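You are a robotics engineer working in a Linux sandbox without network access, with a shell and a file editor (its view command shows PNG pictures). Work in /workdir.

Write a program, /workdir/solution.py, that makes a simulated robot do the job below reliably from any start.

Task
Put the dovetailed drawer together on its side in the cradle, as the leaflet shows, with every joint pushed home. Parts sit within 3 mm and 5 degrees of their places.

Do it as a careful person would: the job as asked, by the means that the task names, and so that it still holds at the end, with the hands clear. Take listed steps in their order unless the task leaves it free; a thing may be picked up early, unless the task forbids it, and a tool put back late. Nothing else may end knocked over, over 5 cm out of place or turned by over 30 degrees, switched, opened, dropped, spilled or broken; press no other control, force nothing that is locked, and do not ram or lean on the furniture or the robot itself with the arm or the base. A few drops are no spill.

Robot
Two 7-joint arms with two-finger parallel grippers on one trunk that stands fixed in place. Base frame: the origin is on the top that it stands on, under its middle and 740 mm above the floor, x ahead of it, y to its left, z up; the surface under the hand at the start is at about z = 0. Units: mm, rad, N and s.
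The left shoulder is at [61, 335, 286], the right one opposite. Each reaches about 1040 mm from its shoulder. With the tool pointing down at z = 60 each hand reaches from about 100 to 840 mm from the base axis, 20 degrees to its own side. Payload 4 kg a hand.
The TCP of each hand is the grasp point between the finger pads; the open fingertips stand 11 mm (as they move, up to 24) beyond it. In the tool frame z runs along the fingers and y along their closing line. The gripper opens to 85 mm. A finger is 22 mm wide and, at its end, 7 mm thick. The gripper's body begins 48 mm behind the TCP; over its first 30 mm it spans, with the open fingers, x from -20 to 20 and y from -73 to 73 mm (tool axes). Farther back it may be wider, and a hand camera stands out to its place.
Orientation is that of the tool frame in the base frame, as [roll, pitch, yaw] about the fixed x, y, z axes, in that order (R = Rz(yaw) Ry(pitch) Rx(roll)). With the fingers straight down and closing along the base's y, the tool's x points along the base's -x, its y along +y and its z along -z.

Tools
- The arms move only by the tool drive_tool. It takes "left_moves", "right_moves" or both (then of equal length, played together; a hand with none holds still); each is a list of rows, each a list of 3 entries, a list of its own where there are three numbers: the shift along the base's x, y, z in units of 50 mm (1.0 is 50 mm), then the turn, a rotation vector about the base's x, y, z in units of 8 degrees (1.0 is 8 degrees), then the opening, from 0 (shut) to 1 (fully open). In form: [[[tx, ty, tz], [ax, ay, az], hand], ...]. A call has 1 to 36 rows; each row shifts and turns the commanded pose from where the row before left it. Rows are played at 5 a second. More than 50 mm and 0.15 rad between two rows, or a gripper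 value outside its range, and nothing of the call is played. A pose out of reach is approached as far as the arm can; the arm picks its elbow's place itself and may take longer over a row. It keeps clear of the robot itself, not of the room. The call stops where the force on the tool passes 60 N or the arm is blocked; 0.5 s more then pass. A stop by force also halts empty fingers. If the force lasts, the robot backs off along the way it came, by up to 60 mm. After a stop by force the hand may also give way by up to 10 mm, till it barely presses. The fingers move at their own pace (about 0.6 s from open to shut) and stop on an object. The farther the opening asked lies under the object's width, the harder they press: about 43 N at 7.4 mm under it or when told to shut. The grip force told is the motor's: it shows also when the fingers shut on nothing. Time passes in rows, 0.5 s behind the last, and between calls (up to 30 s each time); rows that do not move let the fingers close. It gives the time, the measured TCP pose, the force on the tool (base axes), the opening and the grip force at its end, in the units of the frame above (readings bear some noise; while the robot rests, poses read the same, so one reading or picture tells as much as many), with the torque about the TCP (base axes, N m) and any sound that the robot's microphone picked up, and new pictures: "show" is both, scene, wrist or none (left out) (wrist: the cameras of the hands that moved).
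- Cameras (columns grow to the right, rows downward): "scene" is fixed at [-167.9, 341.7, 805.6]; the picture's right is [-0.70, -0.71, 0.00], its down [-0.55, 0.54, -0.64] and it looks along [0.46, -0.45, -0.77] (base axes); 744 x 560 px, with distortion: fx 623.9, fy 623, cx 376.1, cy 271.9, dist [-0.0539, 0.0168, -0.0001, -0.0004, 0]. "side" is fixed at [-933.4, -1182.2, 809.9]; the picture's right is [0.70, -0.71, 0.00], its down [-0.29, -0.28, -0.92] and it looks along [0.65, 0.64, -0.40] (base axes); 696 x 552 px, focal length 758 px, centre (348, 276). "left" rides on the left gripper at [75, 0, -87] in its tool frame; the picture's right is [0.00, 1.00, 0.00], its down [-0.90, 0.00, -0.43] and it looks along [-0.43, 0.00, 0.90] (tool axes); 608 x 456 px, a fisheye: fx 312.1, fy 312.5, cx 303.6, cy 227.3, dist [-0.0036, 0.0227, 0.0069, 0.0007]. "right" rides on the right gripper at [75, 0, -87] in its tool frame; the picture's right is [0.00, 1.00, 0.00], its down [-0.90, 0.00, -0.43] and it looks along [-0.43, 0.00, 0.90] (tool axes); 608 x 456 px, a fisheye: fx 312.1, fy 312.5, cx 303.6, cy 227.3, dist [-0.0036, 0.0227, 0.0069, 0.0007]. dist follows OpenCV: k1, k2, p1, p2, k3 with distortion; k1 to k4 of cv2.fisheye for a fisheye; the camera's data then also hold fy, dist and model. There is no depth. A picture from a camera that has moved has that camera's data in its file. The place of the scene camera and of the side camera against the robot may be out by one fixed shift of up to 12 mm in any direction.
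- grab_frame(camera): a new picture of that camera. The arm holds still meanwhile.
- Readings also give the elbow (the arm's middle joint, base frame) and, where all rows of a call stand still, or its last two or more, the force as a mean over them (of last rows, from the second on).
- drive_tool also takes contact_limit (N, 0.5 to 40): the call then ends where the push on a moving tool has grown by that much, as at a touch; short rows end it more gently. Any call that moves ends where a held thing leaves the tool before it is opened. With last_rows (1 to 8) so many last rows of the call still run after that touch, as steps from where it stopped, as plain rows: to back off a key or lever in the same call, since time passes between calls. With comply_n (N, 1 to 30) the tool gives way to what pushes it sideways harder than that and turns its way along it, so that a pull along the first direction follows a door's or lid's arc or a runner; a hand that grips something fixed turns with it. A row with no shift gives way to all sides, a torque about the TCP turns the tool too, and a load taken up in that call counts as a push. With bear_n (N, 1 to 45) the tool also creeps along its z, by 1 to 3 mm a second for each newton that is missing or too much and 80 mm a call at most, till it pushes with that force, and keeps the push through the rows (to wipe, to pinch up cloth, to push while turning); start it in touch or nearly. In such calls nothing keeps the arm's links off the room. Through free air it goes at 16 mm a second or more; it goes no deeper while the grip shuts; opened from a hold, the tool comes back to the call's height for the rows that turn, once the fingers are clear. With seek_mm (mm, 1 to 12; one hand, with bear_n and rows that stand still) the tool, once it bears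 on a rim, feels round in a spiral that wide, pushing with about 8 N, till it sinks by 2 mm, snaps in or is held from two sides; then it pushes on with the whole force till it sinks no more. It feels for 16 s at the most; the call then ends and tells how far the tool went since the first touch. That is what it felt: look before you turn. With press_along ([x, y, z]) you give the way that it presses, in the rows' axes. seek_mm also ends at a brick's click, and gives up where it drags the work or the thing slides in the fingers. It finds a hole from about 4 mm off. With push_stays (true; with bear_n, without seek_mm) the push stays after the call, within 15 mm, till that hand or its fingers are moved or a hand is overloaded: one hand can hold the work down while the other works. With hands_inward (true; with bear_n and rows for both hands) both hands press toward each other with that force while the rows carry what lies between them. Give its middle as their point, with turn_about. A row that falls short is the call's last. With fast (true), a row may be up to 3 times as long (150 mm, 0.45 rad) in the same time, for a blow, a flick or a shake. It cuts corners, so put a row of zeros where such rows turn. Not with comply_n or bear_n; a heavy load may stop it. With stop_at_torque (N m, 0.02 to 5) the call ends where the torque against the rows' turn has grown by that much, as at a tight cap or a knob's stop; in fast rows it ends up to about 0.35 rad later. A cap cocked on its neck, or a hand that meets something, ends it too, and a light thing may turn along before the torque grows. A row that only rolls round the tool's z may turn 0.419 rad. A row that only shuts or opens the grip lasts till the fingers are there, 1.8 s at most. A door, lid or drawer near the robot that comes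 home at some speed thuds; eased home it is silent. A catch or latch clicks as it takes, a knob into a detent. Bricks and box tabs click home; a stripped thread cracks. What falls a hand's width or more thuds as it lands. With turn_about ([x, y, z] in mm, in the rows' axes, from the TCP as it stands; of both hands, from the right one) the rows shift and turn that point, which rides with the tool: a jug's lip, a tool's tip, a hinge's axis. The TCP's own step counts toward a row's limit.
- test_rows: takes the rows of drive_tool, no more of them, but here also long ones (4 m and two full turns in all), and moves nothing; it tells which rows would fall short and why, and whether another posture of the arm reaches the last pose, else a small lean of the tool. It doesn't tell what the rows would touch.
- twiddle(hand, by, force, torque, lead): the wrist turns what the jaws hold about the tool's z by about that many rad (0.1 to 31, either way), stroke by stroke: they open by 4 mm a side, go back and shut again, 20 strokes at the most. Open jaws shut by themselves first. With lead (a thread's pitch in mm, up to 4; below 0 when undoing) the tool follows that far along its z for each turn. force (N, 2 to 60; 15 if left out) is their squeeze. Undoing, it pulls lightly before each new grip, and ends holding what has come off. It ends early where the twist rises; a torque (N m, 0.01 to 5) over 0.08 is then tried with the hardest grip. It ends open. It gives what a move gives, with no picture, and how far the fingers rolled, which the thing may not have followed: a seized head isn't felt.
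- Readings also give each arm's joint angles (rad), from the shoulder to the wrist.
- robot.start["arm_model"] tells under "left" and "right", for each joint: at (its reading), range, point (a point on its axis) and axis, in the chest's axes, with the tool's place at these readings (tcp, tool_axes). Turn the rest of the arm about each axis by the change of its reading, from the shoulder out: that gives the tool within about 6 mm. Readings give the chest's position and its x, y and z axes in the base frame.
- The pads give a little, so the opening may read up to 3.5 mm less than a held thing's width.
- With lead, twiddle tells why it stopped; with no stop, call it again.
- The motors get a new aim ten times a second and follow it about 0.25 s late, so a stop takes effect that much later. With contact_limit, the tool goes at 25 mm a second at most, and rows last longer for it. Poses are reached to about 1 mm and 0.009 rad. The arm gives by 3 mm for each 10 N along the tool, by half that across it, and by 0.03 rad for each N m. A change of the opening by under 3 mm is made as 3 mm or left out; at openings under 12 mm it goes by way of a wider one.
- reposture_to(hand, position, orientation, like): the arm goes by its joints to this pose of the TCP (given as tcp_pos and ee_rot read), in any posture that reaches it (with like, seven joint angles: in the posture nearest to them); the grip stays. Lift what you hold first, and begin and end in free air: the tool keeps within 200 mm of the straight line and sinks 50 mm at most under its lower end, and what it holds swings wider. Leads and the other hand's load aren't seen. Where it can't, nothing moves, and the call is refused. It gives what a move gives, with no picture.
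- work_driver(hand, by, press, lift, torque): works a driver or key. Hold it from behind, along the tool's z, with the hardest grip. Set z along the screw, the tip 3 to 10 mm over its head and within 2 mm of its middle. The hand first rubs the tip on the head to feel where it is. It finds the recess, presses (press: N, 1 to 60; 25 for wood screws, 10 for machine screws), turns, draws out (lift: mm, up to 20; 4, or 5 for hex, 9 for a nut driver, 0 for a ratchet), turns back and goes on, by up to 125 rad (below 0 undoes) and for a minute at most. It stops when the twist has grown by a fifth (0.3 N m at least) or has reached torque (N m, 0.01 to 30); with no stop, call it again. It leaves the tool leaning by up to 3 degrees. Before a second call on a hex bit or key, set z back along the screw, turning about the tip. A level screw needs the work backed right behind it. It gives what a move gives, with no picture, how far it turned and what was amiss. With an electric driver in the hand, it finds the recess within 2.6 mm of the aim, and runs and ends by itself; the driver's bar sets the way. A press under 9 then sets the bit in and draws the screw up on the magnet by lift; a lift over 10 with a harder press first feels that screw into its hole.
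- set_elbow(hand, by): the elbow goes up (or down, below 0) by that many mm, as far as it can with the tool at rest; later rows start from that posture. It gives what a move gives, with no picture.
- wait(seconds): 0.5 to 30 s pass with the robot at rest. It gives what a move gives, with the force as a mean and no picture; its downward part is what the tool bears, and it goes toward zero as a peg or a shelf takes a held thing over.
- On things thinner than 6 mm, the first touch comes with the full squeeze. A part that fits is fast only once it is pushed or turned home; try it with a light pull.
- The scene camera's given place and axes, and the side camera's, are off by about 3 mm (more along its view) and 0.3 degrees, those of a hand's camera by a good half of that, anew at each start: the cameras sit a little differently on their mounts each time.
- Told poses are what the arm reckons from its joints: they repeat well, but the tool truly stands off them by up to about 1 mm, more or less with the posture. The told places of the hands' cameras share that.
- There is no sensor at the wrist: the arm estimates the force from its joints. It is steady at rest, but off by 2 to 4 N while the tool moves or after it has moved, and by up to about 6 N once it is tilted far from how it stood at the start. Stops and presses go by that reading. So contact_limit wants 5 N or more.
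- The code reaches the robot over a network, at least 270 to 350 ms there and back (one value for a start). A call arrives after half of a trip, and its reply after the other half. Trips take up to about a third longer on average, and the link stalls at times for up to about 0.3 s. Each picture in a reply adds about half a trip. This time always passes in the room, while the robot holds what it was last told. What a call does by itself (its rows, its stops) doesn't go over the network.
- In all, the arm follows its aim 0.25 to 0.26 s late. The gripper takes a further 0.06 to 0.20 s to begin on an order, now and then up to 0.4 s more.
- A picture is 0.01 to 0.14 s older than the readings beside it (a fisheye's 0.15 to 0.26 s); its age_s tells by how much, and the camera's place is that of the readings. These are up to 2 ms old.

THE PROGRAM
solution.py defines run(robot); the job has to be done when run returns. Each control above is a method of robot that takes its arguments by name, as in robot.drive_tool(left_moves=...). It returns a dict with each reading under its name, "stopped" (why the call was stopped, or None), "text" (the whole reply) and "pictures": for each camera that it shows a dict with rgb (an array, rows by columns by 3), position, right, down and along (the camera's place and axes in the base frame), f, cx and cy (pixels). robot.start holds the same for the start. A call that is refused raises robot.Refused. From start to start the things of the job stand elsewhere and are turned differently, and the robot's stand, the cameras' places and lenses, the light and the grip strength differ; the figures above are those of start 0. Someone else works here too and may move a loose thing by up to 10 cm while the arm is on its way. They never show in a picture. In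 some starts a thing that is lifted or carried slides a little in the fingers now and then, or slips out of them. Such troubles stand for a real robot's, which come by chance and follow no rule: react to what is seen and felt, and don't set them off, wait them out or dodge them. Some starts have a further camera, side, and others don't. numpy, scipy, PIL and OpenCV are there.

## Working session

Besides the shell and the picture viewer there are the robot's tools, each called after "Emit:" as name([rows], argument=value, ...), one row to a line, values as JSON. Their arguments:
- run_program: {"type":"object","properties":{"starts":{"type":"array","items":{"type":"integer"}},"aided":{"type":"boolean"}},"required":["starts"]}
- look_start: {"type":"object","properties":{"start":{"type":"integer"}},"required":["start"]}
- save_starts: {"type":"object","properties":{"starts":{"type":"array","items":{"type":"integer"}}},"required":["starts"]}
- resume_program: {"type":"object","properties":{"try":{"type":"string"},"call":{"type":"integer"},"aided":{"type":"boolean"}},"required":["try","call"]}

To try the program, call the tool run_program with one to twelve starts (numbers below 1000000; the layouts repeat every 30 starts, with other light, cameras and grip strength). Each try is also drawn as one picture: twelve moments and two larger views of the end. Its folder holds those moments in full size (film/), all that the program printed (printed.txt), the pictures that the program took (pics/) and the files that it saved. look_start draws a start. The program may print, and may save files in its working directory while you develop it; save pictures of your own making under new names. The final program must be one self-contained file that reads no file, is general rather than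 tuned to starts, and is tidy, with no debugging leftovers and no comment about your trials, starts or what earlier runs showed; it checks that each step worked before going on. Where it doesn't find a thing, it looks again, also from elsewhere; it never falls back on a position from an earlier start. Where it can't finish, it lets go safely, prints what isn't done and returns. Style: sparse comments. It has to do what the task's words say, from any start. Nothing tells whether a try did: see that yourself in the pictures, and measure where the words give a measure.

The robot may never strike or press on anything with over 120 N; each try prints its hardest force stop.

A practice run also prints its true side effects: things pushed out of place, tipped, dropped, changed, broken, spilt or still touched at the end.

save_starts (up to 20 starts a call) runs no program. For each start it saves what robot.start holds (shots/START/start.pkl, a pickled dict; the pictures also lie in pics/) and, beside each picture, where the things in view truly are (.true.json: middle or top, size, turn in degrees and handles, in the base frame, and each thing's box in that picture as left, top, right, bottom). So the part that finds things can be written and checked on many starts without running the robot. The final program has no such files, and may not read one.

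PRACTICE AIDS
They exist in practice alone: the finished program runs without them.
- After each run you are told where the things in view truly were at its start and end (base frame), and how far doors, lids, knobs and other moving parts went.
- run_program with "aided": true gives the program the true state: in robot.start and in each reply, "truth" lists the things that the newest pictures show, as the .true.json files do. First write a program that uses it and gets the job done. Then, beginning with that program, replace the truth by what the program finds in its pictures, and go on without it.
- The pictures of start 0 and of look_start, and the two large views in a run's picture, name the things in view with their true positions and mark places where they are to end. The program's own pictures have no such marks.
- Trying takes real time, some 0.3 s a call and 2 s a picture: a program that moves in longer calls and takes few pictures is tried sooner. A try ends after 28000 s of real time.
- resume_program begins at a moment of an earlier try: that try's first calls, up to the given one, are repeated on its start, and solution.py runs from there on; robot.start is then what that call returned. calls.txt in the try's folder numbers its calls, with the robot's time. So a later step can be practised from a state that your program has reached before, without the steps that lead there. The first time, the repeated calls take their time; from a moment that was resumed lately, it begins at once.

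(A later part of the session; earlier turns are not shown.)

```bash
cd /workdir; cat src/c_fit.py src/d_hand.py
```

```text
# ---------------------------------------------------------------- pictures

class View:
    """A picture from a hand's fisheye camera; points are given in the camera's frame."""

    def __init__(self, picture):
        self.rgb = np.asarray(picture["rgb"])[..., :3].astype(np.float32)
        u, _, v = np.linalg.svd(np.array([picture["right"], picture["down"], picture["along"]], float).T)
        self.told = pose(picture["position"], u @ v)
        self.focal = np.array([picture["f"], picture["fy"]])
        self.centre = np.array([picture["cx"], picture["cy"]])
        self.dist = np.asarray(picture["dist"], float)
        self.size = np.array(self.rgb.shape[1::-1])
        self.shares = None

    def stretch(self, angle):
        a2, k = angle * angle, self.dist
        return 1 + a2 * (k[0] + a2 * (k[1] + a2 * (k[2] + a2 * k[3])))

    def project(self, P):
        r = np.hypot(P[..., 0], P[..., 1]) + 1e-9
        angle = np.minimum(np.arctan2(r, P[..., 2]), 1.5)
        return P[..., :2] * (angle * self.stretch(angle) / r)[..., None] * self.focal + self.centre

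    def rays(self, uv):
        flat = (uv - self.centre) / self.focal
        angle = r = np.linalg.norm(flat, axis=-1, keepdims=True) + 1e-9
        for _ in range(6):
            angle = r / self.stretch(angle)
        return np.concatenate([flat / r * np.sin(angle), np.cos(angle)], -1)

    def shows(self, uv, margin=4):
        inside = ((uv > margin) & (uv < self.size - 1 - margin)).all(-1)
        return inside & (np.linalg.norm((uv - self.centre) / self.focal, axis=-1) < 1.12)


def sample(image, uv):
    flat = uv.reshape(-1, 2).astype(np.float32)
    padded = np.zeros((-(-len(flat) // 512) * 512 or 512, 2), np.float32)
    padded[:len(flat)] = flat
    out = cv2.remap(image, padded.reshape(-1, 512, 2), None, cv2.INTER_LINEAR, borderMode=cv2.BORDER_REPLICATE)
    return out.reshape(len(padded), -1)[:len(flat)].reshape(uv.shape[:-1] + image.shape[2:])


def visible_edges(view, shape, T, blockers=()):
    """Edge samples of a shape that the camera sees; T and the blockers' poses are in its frame."""
    P = shape.points + 0.12 * shape.outward
    keep = np.flatnonzero(view.shows(view.project(apply(T, P))))
    keep = keep[shape.entry(inv(T)[:3, 3], P[keep]) > 1]
    for solid, S in blockers:
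        to_solid = inv(S)
        keep = keep[solid.entry(to_solid[:3, 3], apply(to_solid @ T, P[keep] + 0.5 * shape.outward[keep])) > 1]
    uv = view.project(apply(T, shape.points[keep]))
    step = view.project(apply(T, shape.points[keep] + 0.5 * shape.along[keep])) - uv
    long_enough = np.linalg.norm(step, axis=1) * np.linalg.norm(apply(T, shape.points[keep]), axis=1) > 25
    normal = unit(step)[:, ::-1] * (1, -1)
    return keep[long_enough], uv[long_enough], normal[long_enough]


def crowded(uv, normal, gap=2.2):
    """Which samples have another edge running too close beside them to be told apart."""
    out = np.zeros(len(uv), bool)
    i, j = cKDTree(uv).query_pairs(4.0, output_type="ndarray").T
    across = np.abs(((uv[j] - uv[i]) * normal[i]).sum(1))
    close = (np.abs((normal[i] * normal[j]).sum(1)) > 0.9) & (across > 0.35) & (across < gap)
    out[i[close]] = out[j[close]] = True
    return out


def find_edges(view, uv, normal, reach):
    """Offset along each normal to the likeliest colour step, and how clear that step is."""
    s = np.arange(-np.ceil(2 * reach) - 2, np.ceil(2 * reach) + 2.1, 0.5)
    tangent = normal[:, ::-1] * (1, -1)
    lines = uv[:, None] + s[None, :, None] * normal[:, None]
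    colour = sum(sample(view.rgb, lines + t * tangent[:, None]) for t in (-1.2, 0, 1.2)) / 3
    slope = np.linalg.norm(ndimage.gaussian_filter1d(colour, 1.3, axis=1, order=1), axis=2) * 2
    contrast = slope / (colour.mean(2) + 45)
    peak = np.zeros(slope.shape, bool)
    peak[:, 2:-2] = ((slope[:, 1:-1] >= slope[:, :-2]) & (slope[:, 1:-1] > slope[:, 2:]))[:, 1:-1]
    clear = np.clip((contrast - 0.025) / 0.09, 0, 1)
    best = np.clip((peak * clear * (1 + np.minimum(contrast, 0.5)) * np.exp(-0.5 * (s / reach) ** 2)).argmax(1), 1, len(s) - 2)
    n = np.arange(len(uv))
    a, b, c = slope[n, best - 1], slope[n, best], slope[n, best + 1]
    offset = s[best] + 0.25 * np.clip((a - c) / np.minimum(a - 2 * b + c, -1e-6), -1, 1)
    return offset, (peak * clear)[n, best]


class Fit:
    """Moves parameters until the edges of shapes lie on the edges in the pictures.

    layout(x) lists (view, shape, pose in the camera's frame, blockers); spread is each
    parameter's prior deviation about zero.
    """

    def __init__(self, layout, spread, reaches=(5, 3.5, 2.5, 1.8, 1.2, 1.0, 1.0), start=None):
        spread = np.asarray(spread, float)
        x = np.zeros(len(spread)) if start is None else np.array(start, float)
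        delta = np.minimum(spread * 1e-2, 1e-3)
        for reach in reaches:
            self.matches = []
            for view, shape, T, blockers in layout(x):
                index, uv, normal = visible_edges(view, shape, T, blockers)
                offset, clear = find_edges(view, uv, normal, reach)
                weight = clear * np.where(crowded(uv, normal), 0.15, 1)
                # errors along one edge go together, so long edges count less for each sample
                weight /= np.sqrt(1 + np.bincount(shape.line[index], minlength=1)[shape.line[index]] / 6)
                self.matches.append((index, uv + offset[:, None] * normal, normal, weight, clear))
            weight = np.concatenate([m[3] for m in self.matches])
            r = self.residuals(layout(x))
            J = np.array([(self.residuals(layout(x + d)) - r) / d.sum() for d in np.diag(delta)]).T
            noise, step = max(0.45, 0.45 * reach), np.zeros(len(x))
            for _ in range(4):
                w = weight / noise ** 2 / (1 + ((r + J @ step) / (1.3 * noise)) ** 2) ** 2
                H = (J.T * w) @ J + np.diag(spread ** -2.0)
                step = -np.linalg.solve(H, (J.T * w) @ r + x / spread ** 2)
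            x = x + step
        self.x, self.covariance = x, np.linalg.inv(H)
        self.errors = self.residuals(layout(x))
        hit = np.concatenate([np.minimum(1, 2 * m[4]) for m in self.matches]) * np.exp(-0.5 * (self.errors / 0.9) ** 2)
        self.hits = np.split(hit, np.cumsum([len(m[0]) for m in self.matches])[:-1])
        self.count = len(hit)
        self.quality = hit.sum() / (len(hit) + 10)
        self.evidence = (hit - 0.4).sum()

    def residuals(self, placed):
        return np.concatenate([((view.project(apply(T, shape.points[index])) - target) * normal).sum(1)
                               for (view, shape, T, _), (index, target, normal, *_) in zip(placed, self.matches)])


# ---------------------------------------------------------------- the arms

DOWN = np.diag([-1.0, 1.0, -1.0])
MOUNT = pose([75.1, 0, -87.6], turn([-0.349, -0.349, 1.5427]))


def spin_of(R):
    """The part of a rotation that is about the vertical."""
    x, y, z, w = Rotation.from_matrix(R).as_quat()
    return (2 * np.arctan2(z, w) + np.pi) % (2 * np.pi) - np.pi


def ball_joint(R):
    """Both sets of turns about z, y and z that make up a rotation."""
    a, b = heading(R[:, 2]), np.arccos(np.clip(R[2, 2], -1, 1))
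    c = heading((turn(-b * Y) @ turn(-a * Z) @ R)[:, 0])
    return np.array([(a, b, c), (a - np.pi * np.sign(a), -b, c - np.pi * np.sign(c))])


class Arm:
    """The arm as two ball joints and an elbow, near enough to choose postures and foresee joint moves."""

    def __init__(self, model, chest):
        points = np.array(model["point"]) + chest
        links = np.diff([points[0], *points[1::2], np.add(model["tcp"], chest)], axis=0)
        self.shoulder, self.ranges = np.r_[points[0, :2], points[1, 2]], np.array(model["range"])
        self.lengths, self.signs, self.flange = np.linalg.norm(links[1:], axis=1), np.ones(7), np.eye(3)
        self.signs[::2] = np.sign((links * model["axis"][::2]).sum(1))
        self.flange = self.tool_at(model["at"])[:3, :3].T @ np.transpose(model["tool_axes"])

    def tool_at(self, q):
        q = self.signs * q
        upper = turn(q[0] * Z) @ turn(q[1] * Y) @ turn(q[2] * Z)
        fore = upper @ turn(q[3] * Y)
        hand = fore @ turn(q[4] * Z) @ turn(q[5] * Y) @ turn(q[6] * Z)
        return pose(self.shoulder + self.lengths @ [R[:, 2] for R in (upper, fore, hand)], hand @ self.flange)

    def joints_for(self, tool, swivel):
        a, b, c = self.lengths
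        way = apply(tool, -c * Z) - self.shoulder
        d = np.linalg.norm(way)
        if not abs(a - b) < d < a + b:
            return None
        hinge = turn(swivel * way / d) @ unit(np.cross(Z, way))
        u = turn(-np.arccos((a * a + d * d - b * b) / (2 * a * d)) * hinge) @ way / d
        upper, bend = np.array([np.cross(hinge, u), hinge, u]).T, np.arccos((d * d - a * a - b * b) / (2 * a * b))
        shoulder = min(ball_joint(upper), key=lambda q: abs(q[2]))
        wrist = min(ball_joint((upper @ turn(bend * Y)).T @ tool[:3, :3] @ self.flange.T), key=lambda q: abs(q[0]))
        return self.signs * np.r_[shoulder, bend, wrist]

    def posture(self, tools):
        """The strain and the first joint angles of the best way to pass through these poses, elbow up."""
        best = np.inf, None
        for swivel in (0, 0.25, -0.25, 0.5, -0.5):
            qs = [self.joints_for(tool, swivel) for tool in tools]
            if any(q is None for q in qs):
                break
            room = np.minimum(qs - self.ranges[:, 0], self.ranges[:, 1] - qs).min(0) / (1, 1, 1, 0.25, 1, 0.4, 1)
            strain = 2 * abs(swivel) + 0.15 / max(room.min(), 1e-3)
            if room.min() > 0.2 and np.ptp(qs, axis=0).max() < 2 and strain < best[0]:
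                best = strain, qs[0]
            if room.min() > 0.6:
                break
        return best


class Setback(Exception):
    """A step didn't work; lost is the part whose place is no longer known."""

    def __init__(self, why, lost=None):
        super().__init__(why)
        self.lost = lost


class Hand:
    def __init__(self, robot, name):
        self.robot, self.name = robot, name
        self.arm = Arm(robot.start["arm_model"][name], np.array(robot.start["chest position"]))
        self.mount = MOUNT
        self.load = self.grasp = self.gripped = self.hold = None
        self.read(robot.start)
        self.aim, self.opening = self.tool, min(1.0, self.width / 85)

    def read(self, reply):
        def of(key):
            return np.array(reply[f"{self.name}_{key}"], float)
        self.tool = pose(of("tcp_pos"), Rotation.from_euler("xyz", of("ee_rot")).as_matrix())
        self.force, self.joints = of("force"), of("joint angles")
        self.width, self.squeeze = float(of("grip_width")), float(of("finger_force"))
        self.reply = reply

    def calibrate(self, view):
        """Finds how the camera sits on the hand from its sight of the open fingers."""
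        pads = Shape(pad_pieces(self.width), step=1.5)
        links = Solid(hand_pieces(self.width)[2:6:2])

        def layout(x):
            T = inv(MOUNT @ twist(x))
            return [(view, pads, T, [(links, T)])]
        fit = max((Fit(layout, [1.5, 1.5, 3] + [0.002] * 3, (6, 4, 3, 2, 1.5, 1, 1), np.r_[start, 0, 0, 0])
                   for start in box((-1.5, 1.5), (-1.5, 1.5), (-4, 0, 4))), key=lambda f: f.evidence)
        if fit.quality > 0.35:
            self.mount = MOUNT @ twist(fit.x)

    @staticmethod
    def path(start, goal, pace=45.0):
        shift, spin = (goal - start)[:3, 3], turn_of(goal[:3, :3] @ start[:3, :3].T)
        n = int(max(np.linalg.norm(shift) / pace, np.linalg.norm(spin) / 0.14)) + 1
        return [pose(start[:3, 3] + s * shift, turn(s * spin) @ start[:3, :3]) for s in np.arange(1, n + 1) / n]

    def rows(self, poses):
        # the robot keeps its aim to 0.1 mm, so only whole steps of that size are sent
        return [[((b[:3, 3].round(1) - a[:3, 3].round(1)) / 50).tolist(),
                 (turn_of(b[:3, :3] @ a[:3, :3].T) / (8 * DEG)).tolist(), float(self.opening)]
                for a, b in zip([self.aim] + poses, poses)]

    def check_load(self):
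        if self.load and self.width < self.grasp.least:
            part, self.load = self.load, None
            part.pose = self.tool @ self.hold
            raise Setback(f"the {part.name} slipped out of the fingers", part)

    def play(self, poses, show=None, **options):
        """Drives through the poses; returns why the arm stopped early, or None."""
        while poses:
            now, poses = poses[:36], poses[36:]
            if show and not poses:
                options["show"] = show
            line = [self.aim] + now
            self.read(self.robot.drive_tool(**{self.name + "_moves": self.rows(now)}, **options))
            stopped = self.reply["stopped"] or ("out of reach" if "out of reach" in self.reply["text"] else None)
            if not stopped and "bear_n" not in options:
                self.aim = now[-1]
            elif "row's line" in (stopped or ""):
                self.aim = min((T for leg in zip(line, line[1:]) for T in self.path(*leg, 0.3)),
                               key=lambda T: np.linalg.norm((T - self.tool)[:3, 3]))
            else:
                self.aim = self.tool
            self.check_load()
            if stopped:
                return stopped
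        return None

    def move(self, goal, pace=45.0, rest=1, **options):
        return self.play(self.path(self.aim, goal, pace) + [goal] * rest, **options)

    def swing(self, goal, joints):
        """Goes to the goal by the joints; False if the robot refuses."""
        try:
            self.read(self.robot.reposture_to(hand=self.name, position=goal[:3, 3].round(1).tolist(), like=joints.tolist(),
                                              orientation=Rotation.from_matrix(goal[:3, :3]).as_euler("xyz").tolist()))
        except self.robot.Refused as why:
            note("REFUSED", str(why))
            return False
        self.aim = self.tool if self.reply["stopped"] else goal
        self.check_load()
        return not self.reply["stopped"]

    def land(self, goal, probes, slack, rng):
        """Comes down on the goal anew until the probes (tool frame) miss their marks by less than the slack."""
        for again in range(30):
            away = pose(goal[:3, 3] + rng.uniform((-8, -2, 5), (-4, 2, 7)), turn(rng.uniform(-0.016, 0.016, 3)) @ goal[:3, :3])
            if self.play([away, shifted(goal, 3 * Z), goal, goal], contact_limit=10):
                break
            off = twist_of(inv(self.aim) @ self.tool)
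            self.aim = self.aim @ twist(off * (0.8 if np.linalg.norm(off * (1, 1, 1, 100, 100, 100)) > 1.5 else 0.15))
            miss = np.abs(apply(self.tool, probes) - apply(goal, probes))
            if (miss[:, :2] < np.multiply(slack, 1 + again / 15)).all():
                break
        note("land", tries=again + 1)

    def grip(self, width):
        self.opening = min(1.0, width / 85)
        return self.play([self.aim] * 4)

    def view(self):
        """A picture from where the hand rests, with the camera's place and the hand as it stands in the way."""
        pictures = self.reply.get("pictures") or {}
        if self.name not in pictures:
            pictures = self.robot.grab_frame(camera=self.name)["pictures"]
        view = View(pictures[self.name])
        view.tool, view.mount, view.gripped = self.tool, self.mount, self.gripped
        view.from_base = inv(self.tool @ self.mount)
        view.hand = (Solid(hand_pieces(self.width)), inv(self.mount))
        return view
```

```bash
cd /workdir; cat src/e_find.py src/f_plan.py
```

```text
# ---------------------------------------------------------------- finding things

# Colours against the grey top, as rows of log brightness, log red/green and log green/blue.
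COLOURS = {
    "grey": [(-3.0, 0.02, 0.0), (-0.3, 0.0, -0.01), (0.15, -0.01, -0.02)],
    "white": [(0.3, -0.04, -0.07), (0.6, -0.05, -0.1)],
    "maple": [(-1.1, 0.21, 0.35), (-0.4, 0.15, 0.3), (0.0, 0.1, 0.23), (0.3, 0.03, 0.12), (0.5, 0.0, 0.04)],
    "beech": [(-1.7, 0.36, 0.5), (-0.8, 0.3, 0.42), (-0.3, 0.23, 0.3), (0.0, 0.17, 0.21), (0.25, 0.12, 0.14)],
    "walnut": [(-2.2, 0.45, 0.36), (-1.1, 0.31, 0.22), (-0.6, 0.22, 0.13), (-0.25, 0.15, 0.04)],
    "cherry": [(-1.7, 0.59, 0.44), (-1.0, 0.55, 0.41), (-0.4, 0.41, 0.28), (0.15, 0.24, 0.15)],
}
WOOD = ("maple", "beech", "walnut", "cherry")
SURE, GOOD, FAIR = 0.76, 0.62, 0.48
REACH = np.array([(40, -640), (560, 440)], float)
HALF_TURNS = [pose(R=np.diag(d)) for d in ((1, 1, 1), (1, -1, -1), (-1, 1, -1), (-1, -1, 1))]
COMPASS = np.arange(24) * 15 * DEG
ATTITUDES = np.array([np.eye(3), turn(90 * DEG * X), turn(90 * DEG * Y)])


def outline_mask(view, solid, T):
    """Half-size mask of where a solid at T (camera frame) stands in the picture."""
    mask = np.zeros(view.size[::-1] // 2, np.uint8)
    for corners, hull in zip(solid.pieces, solid.hulls):
        P = apply(T, np.vstack([corners, corners[hull.simplices].mean(1)]))
        if P[:, 2].min() > 5:
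            cv2.fillConvexPoly(mask, cv2.convexHull(np.round(view.project(P) / 2).astype(np.int32)), 1)
    return cv2.dilate(mask, np.ones((3, 3), np.uint8)) > 0


def colour_shares(view):
    """Half-size maps of how likely each pixel is of each colour; all zero where the hand hides the view."""
    if view.shares is None:
        logs = np.log(cv2.resize(view.rgb, None, fx=0.5, fy=0.5, interpolation=cv2.INTER_AREA) + 3)
        colour = np.dstack([logs[..., 1], logs[..., 0] - logs[..., 1], logs[..., 1] - logs[..., 2]])
        uv = np.dstack(np.meshgrid(*[2 * np.arange(n) + 0.5 for n in view.size // 2]))
        seen = view.shows(uv, 0) & ~outline_mask(view, *view.hand)
        camera = inv(view.from_base)
        rays = view.rays(uv) @ camera[:3, :3].T
        ground = camera[:2, 3] - rays[..., :2] * camera[2, 3] / np.minimum(rays[..., 2:], -0.01)
        on_top = seen & ((ground > REACH[0]) & (ground < REACH[1] - 100)).all(-1)
        pixels = colour[on_top if on_top.sum() > 3000 else seen]
        top = np.array([5.0, 0.04, 0.1])
        for width in (0.14, 0.1, 0.06, 0.06):
            apart = np.linalg.norm((pixels - top) * (0.15, 1, 0.7), axis=1)
            top = np.median(pixels[apart <= max(width, np.quantile(apart, 0.05))], axis=0)
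        light, red, yellow = np.moveaxis(colour - top, 2, 0)
        likely = {}
        for name, rows in COLOURS.items():
            at, reds, yellows = np.array(rows).T
            wide = (1 if name in WOOD else 0.7) * (1 + 0.5 * np.maximum(0, -light))
            far = (((red - np.interp(light, at, reds)) / 0.035) ** 2 + ((yellow - np.interp(light, at, yellows)) / 0.055) ** 2) \
                / wide ** 2 + ((light - np.clip(light, at[0], at[-1])) / 0.15) ** 2
            likely[name] = (1 + far / 8) ** -5
        total = sum(likely.values()) + 1e-9
        view.shares = {name: (seen * p / total).astype(np.float32) for name, p in likely.items()}
    return view.shares


def skin(centre, half, step):
    """Points on a box's faces, with normals as long as the area that each stands for."""
    points, normals = [], []
    counts = np.ceil(2 * np.asarray(half) / step).astype(int)
    for axis, sign in itertools.product(range(3), (1, -1)):
        lines = [h * ((2 * np.arange(n) + 1) / n - 1) for h, n in zip(half, counts)]
        lines[axis] = [sign * half[axis]]
        P = box(*lines)
        points.append(P + centre)
        normals.append(np.tile(sign * np.eye(3)[axis] * 4 * np.prod(half) / half[axis] / len(P), (len(P), 1)))
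    return np.vstack(points), np.vstack(normals)


class Thing:
    """paint lists boxes (centre, half sizes, colours) that make up its coarse look; alike are
    the half turns that leave it unchanged, unlike those that only its details tell apart."""

    def __init__(self, name, shape, paint, alike=(0,), unlike=(0,), home=None, entry=0):
        self.name, self.shape, self.paint, self.home, self.entry = name, shape, paint, home, entry
        self.alike, self.unlike = [HALF_TURNS[i] for i in alike], [HALF_TURNS[i] for i in unlike]
        self.half = np.array(paint[0][1], float)
        self.bounds = np.vstack([box(*np.c_[np.subtract(c, h), np.add(c, h)]) for c, h, _ in paint])
        self.body = Solid(np.split(self.bounds, len(paint)))
        self.core = skin(paint[0][0], np.maximum(0.1, self.half - 4), 8)[0]
        self.colours = {c for _, _, colours in paint for c in colours}
        self.loose, self.pose, self.fitted, self.leans = home is not None, None, False, False


class Search:
    """Looks for the poses at which a thing's coarse look covers the most pixels of its colour."""

    def __init__(self, thing, views, known):
        self.thing, self.views, self.rng = thing, views, np.random.default_rng(0)
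        self.maps = []
        for view in views:
            shares = colour_shares(view)
            claims = [(other.colours, outline_mask(view, other.body, view.from_base @ other.pose)) for other in known]
            covered = sum((mask for _, mask in claims), np.zeros(shares["grey"].shape)) > 0
            maps = []
            for _, _, colours in thing.paint:
                worth = 0
                for colour, share in shares.items():
                    claimed = sum((mask for own, mask in claims if colour in own), np.zeros(share.shape)) > 0
                    gain = np.where(claimed, 0.15, 1) * colours[colour] if colour in colours else \
                        np.where(covered, 0.1, 1) * (-1 if colour == "grey" else -0.3)
                    worth = worth + gain * share
                maps.append(np.pad(worth.astype(np.float32), 1))
            self.maps.append(maps)

    def worth(self, k, patch, P):
        uv = np.clip((self.views[k].project(P) + 0.5) / 2 + 1, 0, self.views[k].size // 2 + 1).astype(int)
        return self.maps[k][patch][uv[..., 1], uv[..., 0]]

    def score(self, p, R, step):
        total = np.zeros(len(p))
        for patch, (centre, half, _) in enumerate(self.thing.paint):
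            points, normals = (a.astype(np.float32) for a in skin(centre, half, step))
            for k, view in enumerate(self.views):
                at = apply(view.from_base, p).astype(np.float32)
                near = np.flatnonzero(view.shows(view.project(at), -80))
                turned = (view.from_base[:3, :3] @ R[near]).astype(np.float32).transpose(0, 2, 1)
                P = points @ turned + at[near, None]
                area = np.maximum(0, -((normals @ turned) * P).sum(2)) / (P * P).sum(2) ** 1.5
                total[near] += (area * self.worth(k, patch, P)).sum(1) * view.focal.prod()
        return total

    def settle(self, p, R, rise):
        low = (R[:, 2] @ self.thing.bounds.T).min(1)
        p[:, :2] = np.clip(p[:, :2], *REACH)
        p[:, 2] = np.clip(p[:, 2], -low, rise - low)
        return p, R

    def scatter(self, count, attitudes, rise):
        R = attitudes[self.rng.integers(len(attitudes), size=12 * count)]
        p, R = self.settle(np.c_[self.rng.uniform(*REACH, (len(R), 2)), np.zeros(len(R))], R, 0)
        p[:, 2] += np.maximum(0, self.rng.uniform(-rise, rise, len(p))) * (rise > 40)
        worths = np.array([self.worth(k, 0, apply(view.from_base, p)) for k, view in enumerate(self.views)])
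        chance = np.maximum(0, worths.sum(0) / ((worths != 0).sum(0) + 0.5)) ** 2 + 1e-4
        pick = self.rng.choice(len(p), count, p=chance / chance.sum())
        return p[pick], Rotation.from_rotvec(np.outer(self.rng.uniform(0, 2 * np.pi, count), Z)).as_matrix() @ R[pick]

    def distinct(self, p, R, scores, count):
        ends = np.hstack([p, (np.abs(R) * self.thing.half).reshape(-1, 9)])
        chosen, left = [], np.argsort(-scores)
        while len(left) and len(chosen) < count:
            chosen.append(left[0])
            left = left[np.linalg.norm(ends[left] - ends[left[0]], axis=1) > 22]
        return p[chosen], R[chosen], scores[chosen]

    def best(self, attitudes, lean, rise, count=3, brood=14):
        size = self.thing.half.max()
        p, R = self.scatter(4000, attitudes, rise)
        scores = self.score(p, R, size / 2)
        for keep, spread, step in ((30, 12, size / 3), (12, 6, size / 5), (6, 3, size / 9), (count + 1, 1.5, size / 12)):
            p, R, _ = self.distinct(p, R, scores, keep)
            scores = self.score(p, R, step)
            for _ in range(8):
                shape = (len(p) * brood, 6)
                noise = self.rng.normal(size=shape) * self.rng.choice([0, 0, 0.5, 1.2, 3], shape) * spread
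                Q = R.repeat(brood, 0)
                turns = Rotation.from_rotvec(noise[:, 3:] * (lean, lean, 1) / (size + 20)).as_matrix()
                q, Q = self.settle(p.repeat(brood, 0) + (Q @ noise[:, :3, None])[..., 0], turns @ Q, rise)
                tried = self.score(q, Q, step).reshape(-1, brood)
                better = np.flatnonzero(tried.max(1) > scores)
                pick = brood * better + tried.argmax(1)[better]
                p[better], R[better], scores[better] = q[pick], Q[pick], tried.max(1)[better]
        p, R, scores = self.distinct(p, R, scores, count)
        return [pose(a, b) for a, b, s in zip(p, R, scores) if s > max(0, 0.3 * scores[0])]


def supported(thing, T, known, shift, tilt):
    """The pose and its spread, given that a board on its edge has that edge level, on the top or in a slot."""
    if not thing.loose:
        return T, [shift, shift, 1, 0.003, 0.003, tilt]
    spread = [shift] * 3 + [tilt] * 3
    thin, *others = np.argsort(thing.half)
    edge, post = sorted(others, key=lambda axis: abs(T[2, axis]))
    if abs(T[2, edge]) < 0.07 and abs(T[2, post]) > 0.9:
        normal = np.cross(T[:3, edge], T[:3, post])
        T, spread[3 + thin] = pose(T[:3, 3], turn(-np.arctan(T[2, edge] / T[2, post]) * normal) @ T[:3, :3]), 0.003
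        slotted = thing.shape is PANEL or any(k.shape is BLOCK and (np.abs(apply(inv(k.pose), T[:3, 3])) < k.half)[:2].all()
                                              for k in known)
        gap = apply(T, thing.shape.corners)[:, 2].min() - SLOT_FLOOR * slotted
        if abs(gap) < 6:
            T, spread[post] = shifted(T, -gap * Z), 0.3
    return T, spread


def fit_pose(thing, T, views, known, spread, pivot=np.eye(4), start=np.zeros(6)):
    """Fits a thing's edges near the pose T; the fit also gets the pose, and how much of it has the thing's colour."""
    def placed(x):
        return T @ pivot @ twist(x) @ inv(pivot)

    def layout(x):
        at, slack = placed(x), np.r_[0, 0, x[6:]].reshape(-1, 2)
        return [(view, thing.shape, pose([*off, 0]) @ view.from_base @ at, hidden)
                for view, hidden, off in zip(views, blockers, slack)]

    blockers = [[view.hand] + [(k.body, view.from_base @ k.pose) for k in known] for view in views]
    slack = np.full(2 * len(views) - 2, 0.8)
    fit = Fit(layout, np.r_[spread, slack], (5, 3.5, 2.5, 1.8, 1.2, 1.0), np.r_[start, 0 * slack])
    fit.pose = placed(fit.x)
    fit.colour = colour_match(thing, [item[:1] + item[2:] for item in layout(fit.x)])
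    points = apply(fit.pose, thing.core)
    buried = np.min([points[:, 2]] + [k.shape.gaps(apply(inv(k.pose), points)) for k in known], axis=0) < -1.5
    fit.merit = fit.quality * min(1, fit.colour / (0.7 if thing.loose else 0.5)) * max(0, 1 - 1.5 * buried.mean())
    fit.layout = layout
    return fit


def refine(thing, T, views, known, shift=5.0, tilt=0.1):
    T, spread = supported(thing, T, known, shift, tilt)
    return fit_pose(thing, T, views, known, spread)


def colour_match(thing, sights):
    points, normals = skin(*thing.paint[0][:2], 6)
    right = seen = 0
    for view, T, blockers in sights:
        P = apply(T, points)
        facing = -(normals @ T[:3, :3].T * unit(P)).sum(1)
        keep = (facing > 0) & view.shows(view.project(P))
        for solid, S in blockers:
            keep &= solid.entry(inv(S)[:3, 3], apply(inv(S), P)) > 1
        u, v = (view.project(P[keep]) / 2).astype(int).T
        shares = colour_shares(view)
        right += sum(shares[colour][v, u] for colour in thing.colours) @ facing[keep]
        seen += sum(share[v, u] for share in shares.values()) @ facing[keep]
    return right / (seen + 1)


def best_views(T, views, count):
    def cost(view):
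        P = apply(view.from_base, T[:3, 3])
        solid, S = view.hand
        hidden = not view.shows(view.project(P), 15) or solid.entry(inv(S)[:3, 3], apply(inv(S), P[None]))[0] < 1
        return np.linalg.norm(P) + 1000 * hidden
    return sorted(views, key=cost)[:count]


def rests(thing, T):
    """Whether a thing stays at this pose on the bare top."""
    corners = apply(T, thing.shape.corners)
    feet = corners[corners[:, 2] < 4, :2] - T[:2, 3]
    return (feet @ [np.cos(COMPASS), np.sin(COMPASS)]).max(0, initial=-9).min() > -2


def polish(thing, fit, views, known, hops, flips=True):
    """Tries the other ways round, and starts the fit again from poses nearby while it is poor."""
    rng = np.random.default_rng(0)
    for hop in range(hops + 1):
        if flips and (hop in (0, hops) or fit.merit > SURE):
            fit = max([fit] + [refine(thing, fit.pose @ flip, views, known) for flip in thing.unlike[1:]],
                      key=lambda f: f.evidence + 30 * (f.pose[2, 2] > 0.9) + 60 * rests(thing, f.pose))
        if fit.merit > SURE or hop == hops:
            return fit
        nudge = rng.normal(size=6) * rng.choice([0, 1], 6) * (7, 7, 7, 0.08, 0.08, 0.08)
        fit = max(fit, refine(thing, fit.pose @ twist(nudge * (1 if thing.loose else np.array([1, 1, 0, 0, 0, 1]))), views, known),
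                  key=lambda f: f.merit)


def locate(thing, views, known, guess=None):
    """The best fit of a thing: under the pose that it fell from, else as it usually stands, else lying in any way."""
    search, best = Search(thing, views, known), None
    stances = [(ATTITUDES[:1], 0, 10), (ATTITUDES, 0, 10), (ATTITUDES, 1, 32), (ATTITUDES, 1, 70), (ATTITUDES, 1, 150)]
    rounds = (search.best(*stance) for stance in (stances if thing.loose else [(ATTITUDES[:1], 0, 0)] * 3))
    if guess is not None:
        rounds = itertools.chain([[shifted(guess, -drop * Z) for drop in range(0, 40, 5)]], rounds)
    for poses in rounds:
        fits = [refine(thing, T, best_views(T, views, 4), known) for T in poses]
        for fit in sorted(fits, key=lambda f: -f.merit)[:2]:
            if fit.merit > 0.15:
                fit = polish(thing, fit, best_views(fit.pose, views, 4), known, 8)
                best = fit if best is None or fit.merit > best.merit else best
                if best.merit > GOOD:
                    return best
    return best


def make_things():
    """Everything to be found, large things first; homes are in the lower side's frame."""
    board = (HALF_WIDTH, BOARD / 2, INNER_HEIGHT / 2 + 8)
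    middle, end, every, o = BOARD / 2 + INNER_HEIGHT / 2, HALF_LENGTH - BOARD / 2 + 0.5, (0, 1, 2, 3), (0, 0, 0)
    maple, beech, pale = {"maple": 1, "beech": 0.2}, {"beech": 1}, {"maple": 1, "beech": 1}
    plate = [((0, y, -10), (47, 8, 4), {"walnut": 3, "cherry": 2}) for y in (-116, 116)]
    things = [
        Thing("cradle", CRADLE, [((0, 0, -5), (44, 108, 7), pale), ((0, 0, 4), (27, 85, 2), maple)] + plate, unlike=(0, 3)),
        Thing("slotted block", BLOCK, [(o, (100, 37.5, 15), beech)]),
        Thing("bottom", PANEL, [(o, (2, 85, 51), pale)], alike=every, home=pose([19, 0, middle - 0.3]), entry=112),
        Thing("panel block", PANEL_BLOCK, [(o, (27.5, 60, 15), beech)]),
        *[Thing(name + " divider", DIVIDER, [(o, (22, 4, 52), {"cherry": 1})], alike=every,
                home=pose([-6.6, y, middle - 0.6]), entry=GROOVE_DEPTH) for name, y in (("first", HOUSING), ("second", -HOUSING))],
        Thing("upper side", UPPER, [(o, (HALF_WIDTH, HALF_LENGTH - 2, BOARD / 2), maple)], unlike=every,
              home=pose([0, 0, 2 * middle]), entry=PIN_LENGTH),
        Thing("back", BACK, [(o, board, maple)], unlike=every, home=pose([0, -end, middle]), entry=PIN_LENGTH),
        Thing("front", FRONT, [(o, board, {"walnut": 1})], unlike=every, home=pose([0, end, middle]), entry=PIN_LENGTH),
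        Thing("board rest", REST, [((0, 0, -3.5), (58, 7, 3.5), beech)] + [((x, 0, 0), (7, 34, 7), beech) for x in (-65, 65)])]
    return {thing.name: thing for thing in things}


# ---------------------------------------------------------------- choosing grasps

def column(x, y, radius, top):
    return prism([(x + radius * np.cos(t), y + radius * np.sin(t)) for t in np.arange(10) * np.pi / 5], (0, top))


STAND = Shape([box((-60, 72), (-45, 45), (0, 105)), column(0, 0, 26, 450),
               column(61, 335, 55, 340), column(61, -335, 55, 340)], step=8)
HEADROOM, TALL = 31, 280


@functools.lru_cache(maxsize=None)
def hand_solid(width):
    return Solid(hand_pieces(width) + WRIST_PIECES)


class Grasp:
    """A way to hold a part: hold is its pose in the tool's frame, span its thickness between the pads;
    a part that is taken askew may roll to a narrower one."""

    def __init__(self, hold, span, narrowest, cost):
        self.hold, self.span, self.least, self.cost = hold, span, narrowest - 3.6, cost
        self.opening = int(min(85, span + 22))


def grasps(part, T):
    """The ways to hold a part that lies at T, with the tool coming from above."""
    R, corners = T[:3, :3], apply(T, part.shape.corners if part.shape is not FRONT else BACK.corners)
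    thin, wide, long = R.T[np.argsort(part.half)]
    frames = [(thin, long, 0), (thin, wide, 0), (wide, long, 0)]
    if abs(long[2]) < 0.6 and min(abs(thin[2]), abs(wide[2])) > 0.2:
        frames.append((unit(np.cross(long, Z)), long, 3))
    for closing, along, skew in frames + [(wide, thin, 0)]:
        down = np.cross(closing, along)
        down *= -np.sign(down[2])
        span, length, depth = (np.ptp(corners @ axis) for axis in (closing, along, down))
        if span > 70 or down[2] > -0.5:
            continue
        across = (corners @ closing).max() - span / 2 - T[:3, 3] @ closing
        top = (corners @ down).min() - T[:3, 3] @ down
        pad = pad_pieces(span)[0] * (1, 0, 1)
        room = max(0, length / 2 - 14)
        bites = [depth - 2] if skew else [min(33, depth - 1.5)]
        if part.shape is UPPER and depth < 20:
            bites += [depth + 4, depth + 10]
        offsets = np.linspace(-room, room, 7) if room > 20 and not skew else [0]
        for tilt, side, offset, bite in itertools.product(np.arange(-60, 61, 15) * DEG, (1, -1), offsets, bites):
            z = turn(tilt * closing) @ down
            axes = np.array([np.cross(side * closing, z), side * closing, z]).T
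            if z[2] < -0.45 and not (skew and abs(tilt) > 0.3):
                tip = (pad @ axes.T @ down).max()
                tool = pose(T[:3, 3] + across * closing + offset * along + (top + bite - tip) * down, axes)
                tool[2, 3] += np.clip(1.5 - apply(tool, np.vstack(pad_pieces(span)))[:, 2].min(), 0, 2.5)
                cost = skew + 3 * (span > 20) + max(0, 22 - bite) * (0.1 + 0.15 * abs(tilt))
                yield Grasp(inv(tool) @ T, span, 2 * part.half.min() if skew else span, cost)


class Planner:
    """Rates tool poses by how well they keep off the things around."""

    def __init__(self, part, things):
        self.solids = [(STAND, np.eye(4))] + [(t.shape, t.pose) for t in things]
        self.points = np.vstack([apply(T, shape.points[::2]) for shape, T in self.solids])
        outline = ConvexHull(np.vstack([self.points[:, :2], apply(part.pose, part.bounds)[:, :2]])).equations
        self.far_side = outline[outline[:, 0] > 0.5]

    def cost(self, tool, *widths):
        """Infinite where the hand, at one of these openings, would touch something on its last way in."""
        if tool[2, 2] > -0.45 or widths[1:] and self.cost(tool, *widths[1:]) == np.inf:
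            return np.inf
        hand = hand_solid(int(widths[0]))
        corners = apply(tool, hand.corners)
        if corners[:, 2].min() < 0.8:
            return np.inf
        P = apply(inv(tool), self.points)
        P = P[(np.abs(P[:, :2]) < 110).all(1) & (P[:, 2] < 45)]
        gap = min(hand.gaps(np.vstack([P, P + 25 * Z])).min(initial=30), *[
            shape.gaps(apply(inv(T), corners)).min() for shape, T in self.solids if len(shape.pieces) < 8])
        # what stands beyond the things that were found is unknown, and may be tall
        outside = (corners[corners[:, 2] < TALL, :2] @ self.far_side[:, :2].T + self.far_side[:, 2]).max(initial=0)
        lean = np.arccos(min(1, -tool[2, 2]))
        return np.inf if gap < 1.5 or outside > 85 else 4 / gap + max(0, outside - 50) / 20 + 2 * lean ** 2 + 0.3 * (1 + tool[0, 0])


def fits_in_hand(part, grasp):
    P = apply(grasp.hold, np.vstack([part.shape.points[::3], part.shape.corners]))
    return hand_solid(int(grasp.span) + 8).gaps(P).min() > 1.5 and \
        hand_solid(grasp.opening).gaps(np.vstack([P, P + 12 * Z, P + 24 * Z])).min() > 1.5


def suits_fitting(part, grasp):
    """Parts go in held from above, and those that stand on edge by their faces."""
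    return abs(grasp.hold[2, 2]) > 0.85 and (grasp.span < 20 or part.shape is UPPER)


class Floor:
    """Knows how far each place on the top is from anything that stands there."""

    def __init__(self, views, things):
        self.origin, self.step = np.array([70.0, -520.0]), 8
        cells = np.dstack(np.meshgrid(np.arange(55), np.arange(110), [0], indexing="ij")) * float(self.step) + (*self.origin, 0)
        bare = np.zeros(cells.shape[:2], bool)
        for view in views:
            uv = view.project(apply(view.from_base, cells))
            bare |= view.shows(uv) & (sample(colour_shares(view)["grey"], uv / 2) > 0.6)
        for solid, T in [(STAND, np.eye(4))] + [(t.body, t.pose) for t in things]:
            for piece in solid.pieces:
                edges = ConvexHull(apply(T, piece)[:, :2]).equations
                bare &= (cells[..., :2] @ edges[:, :2].T + edges[:, 2]).max(-1) > 0
        self.room = self.step * ndimage.distance_transform_edt(np.pad(bare, 1))[1:-1, 1:-1]
        self.spots = cells[::3, ::3].reshape(-1, 3)

    def places(self, part, R, count=3):
        """The roomiest places for a part that is turned by R, each with a cost."""
        corners = part.shape.corners @ R.T
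        outline = skin((0, 0, 0), part.half, 25)[0] @ R.T
        cells = ((self.spots[:, None] + outline)[..., :2] - self.origin) / self.step
        room = ndimage.map_coordinates(self.room, np.moveaxis(cells, 2, 0), order=1).min(1)
        costs = 60 / np.clip(room, 1, 70) + np.linalg.norm((self.spots[:, :2] - (290, 0)) * (2, 1), axis=1) / 300
        chosen = []
        for k in np.argsort(costs):
            if room[k] > 14 and len(chosen) < count and all(np.linalg.norm(self.spots[k] - self.spots[j]) > 70 for j in chosen):
                chosen.append(k)
        return [(costs[k], pose(self.spots[k] - corners[:, 2].min() * Z, R)) for k in chosen]
```

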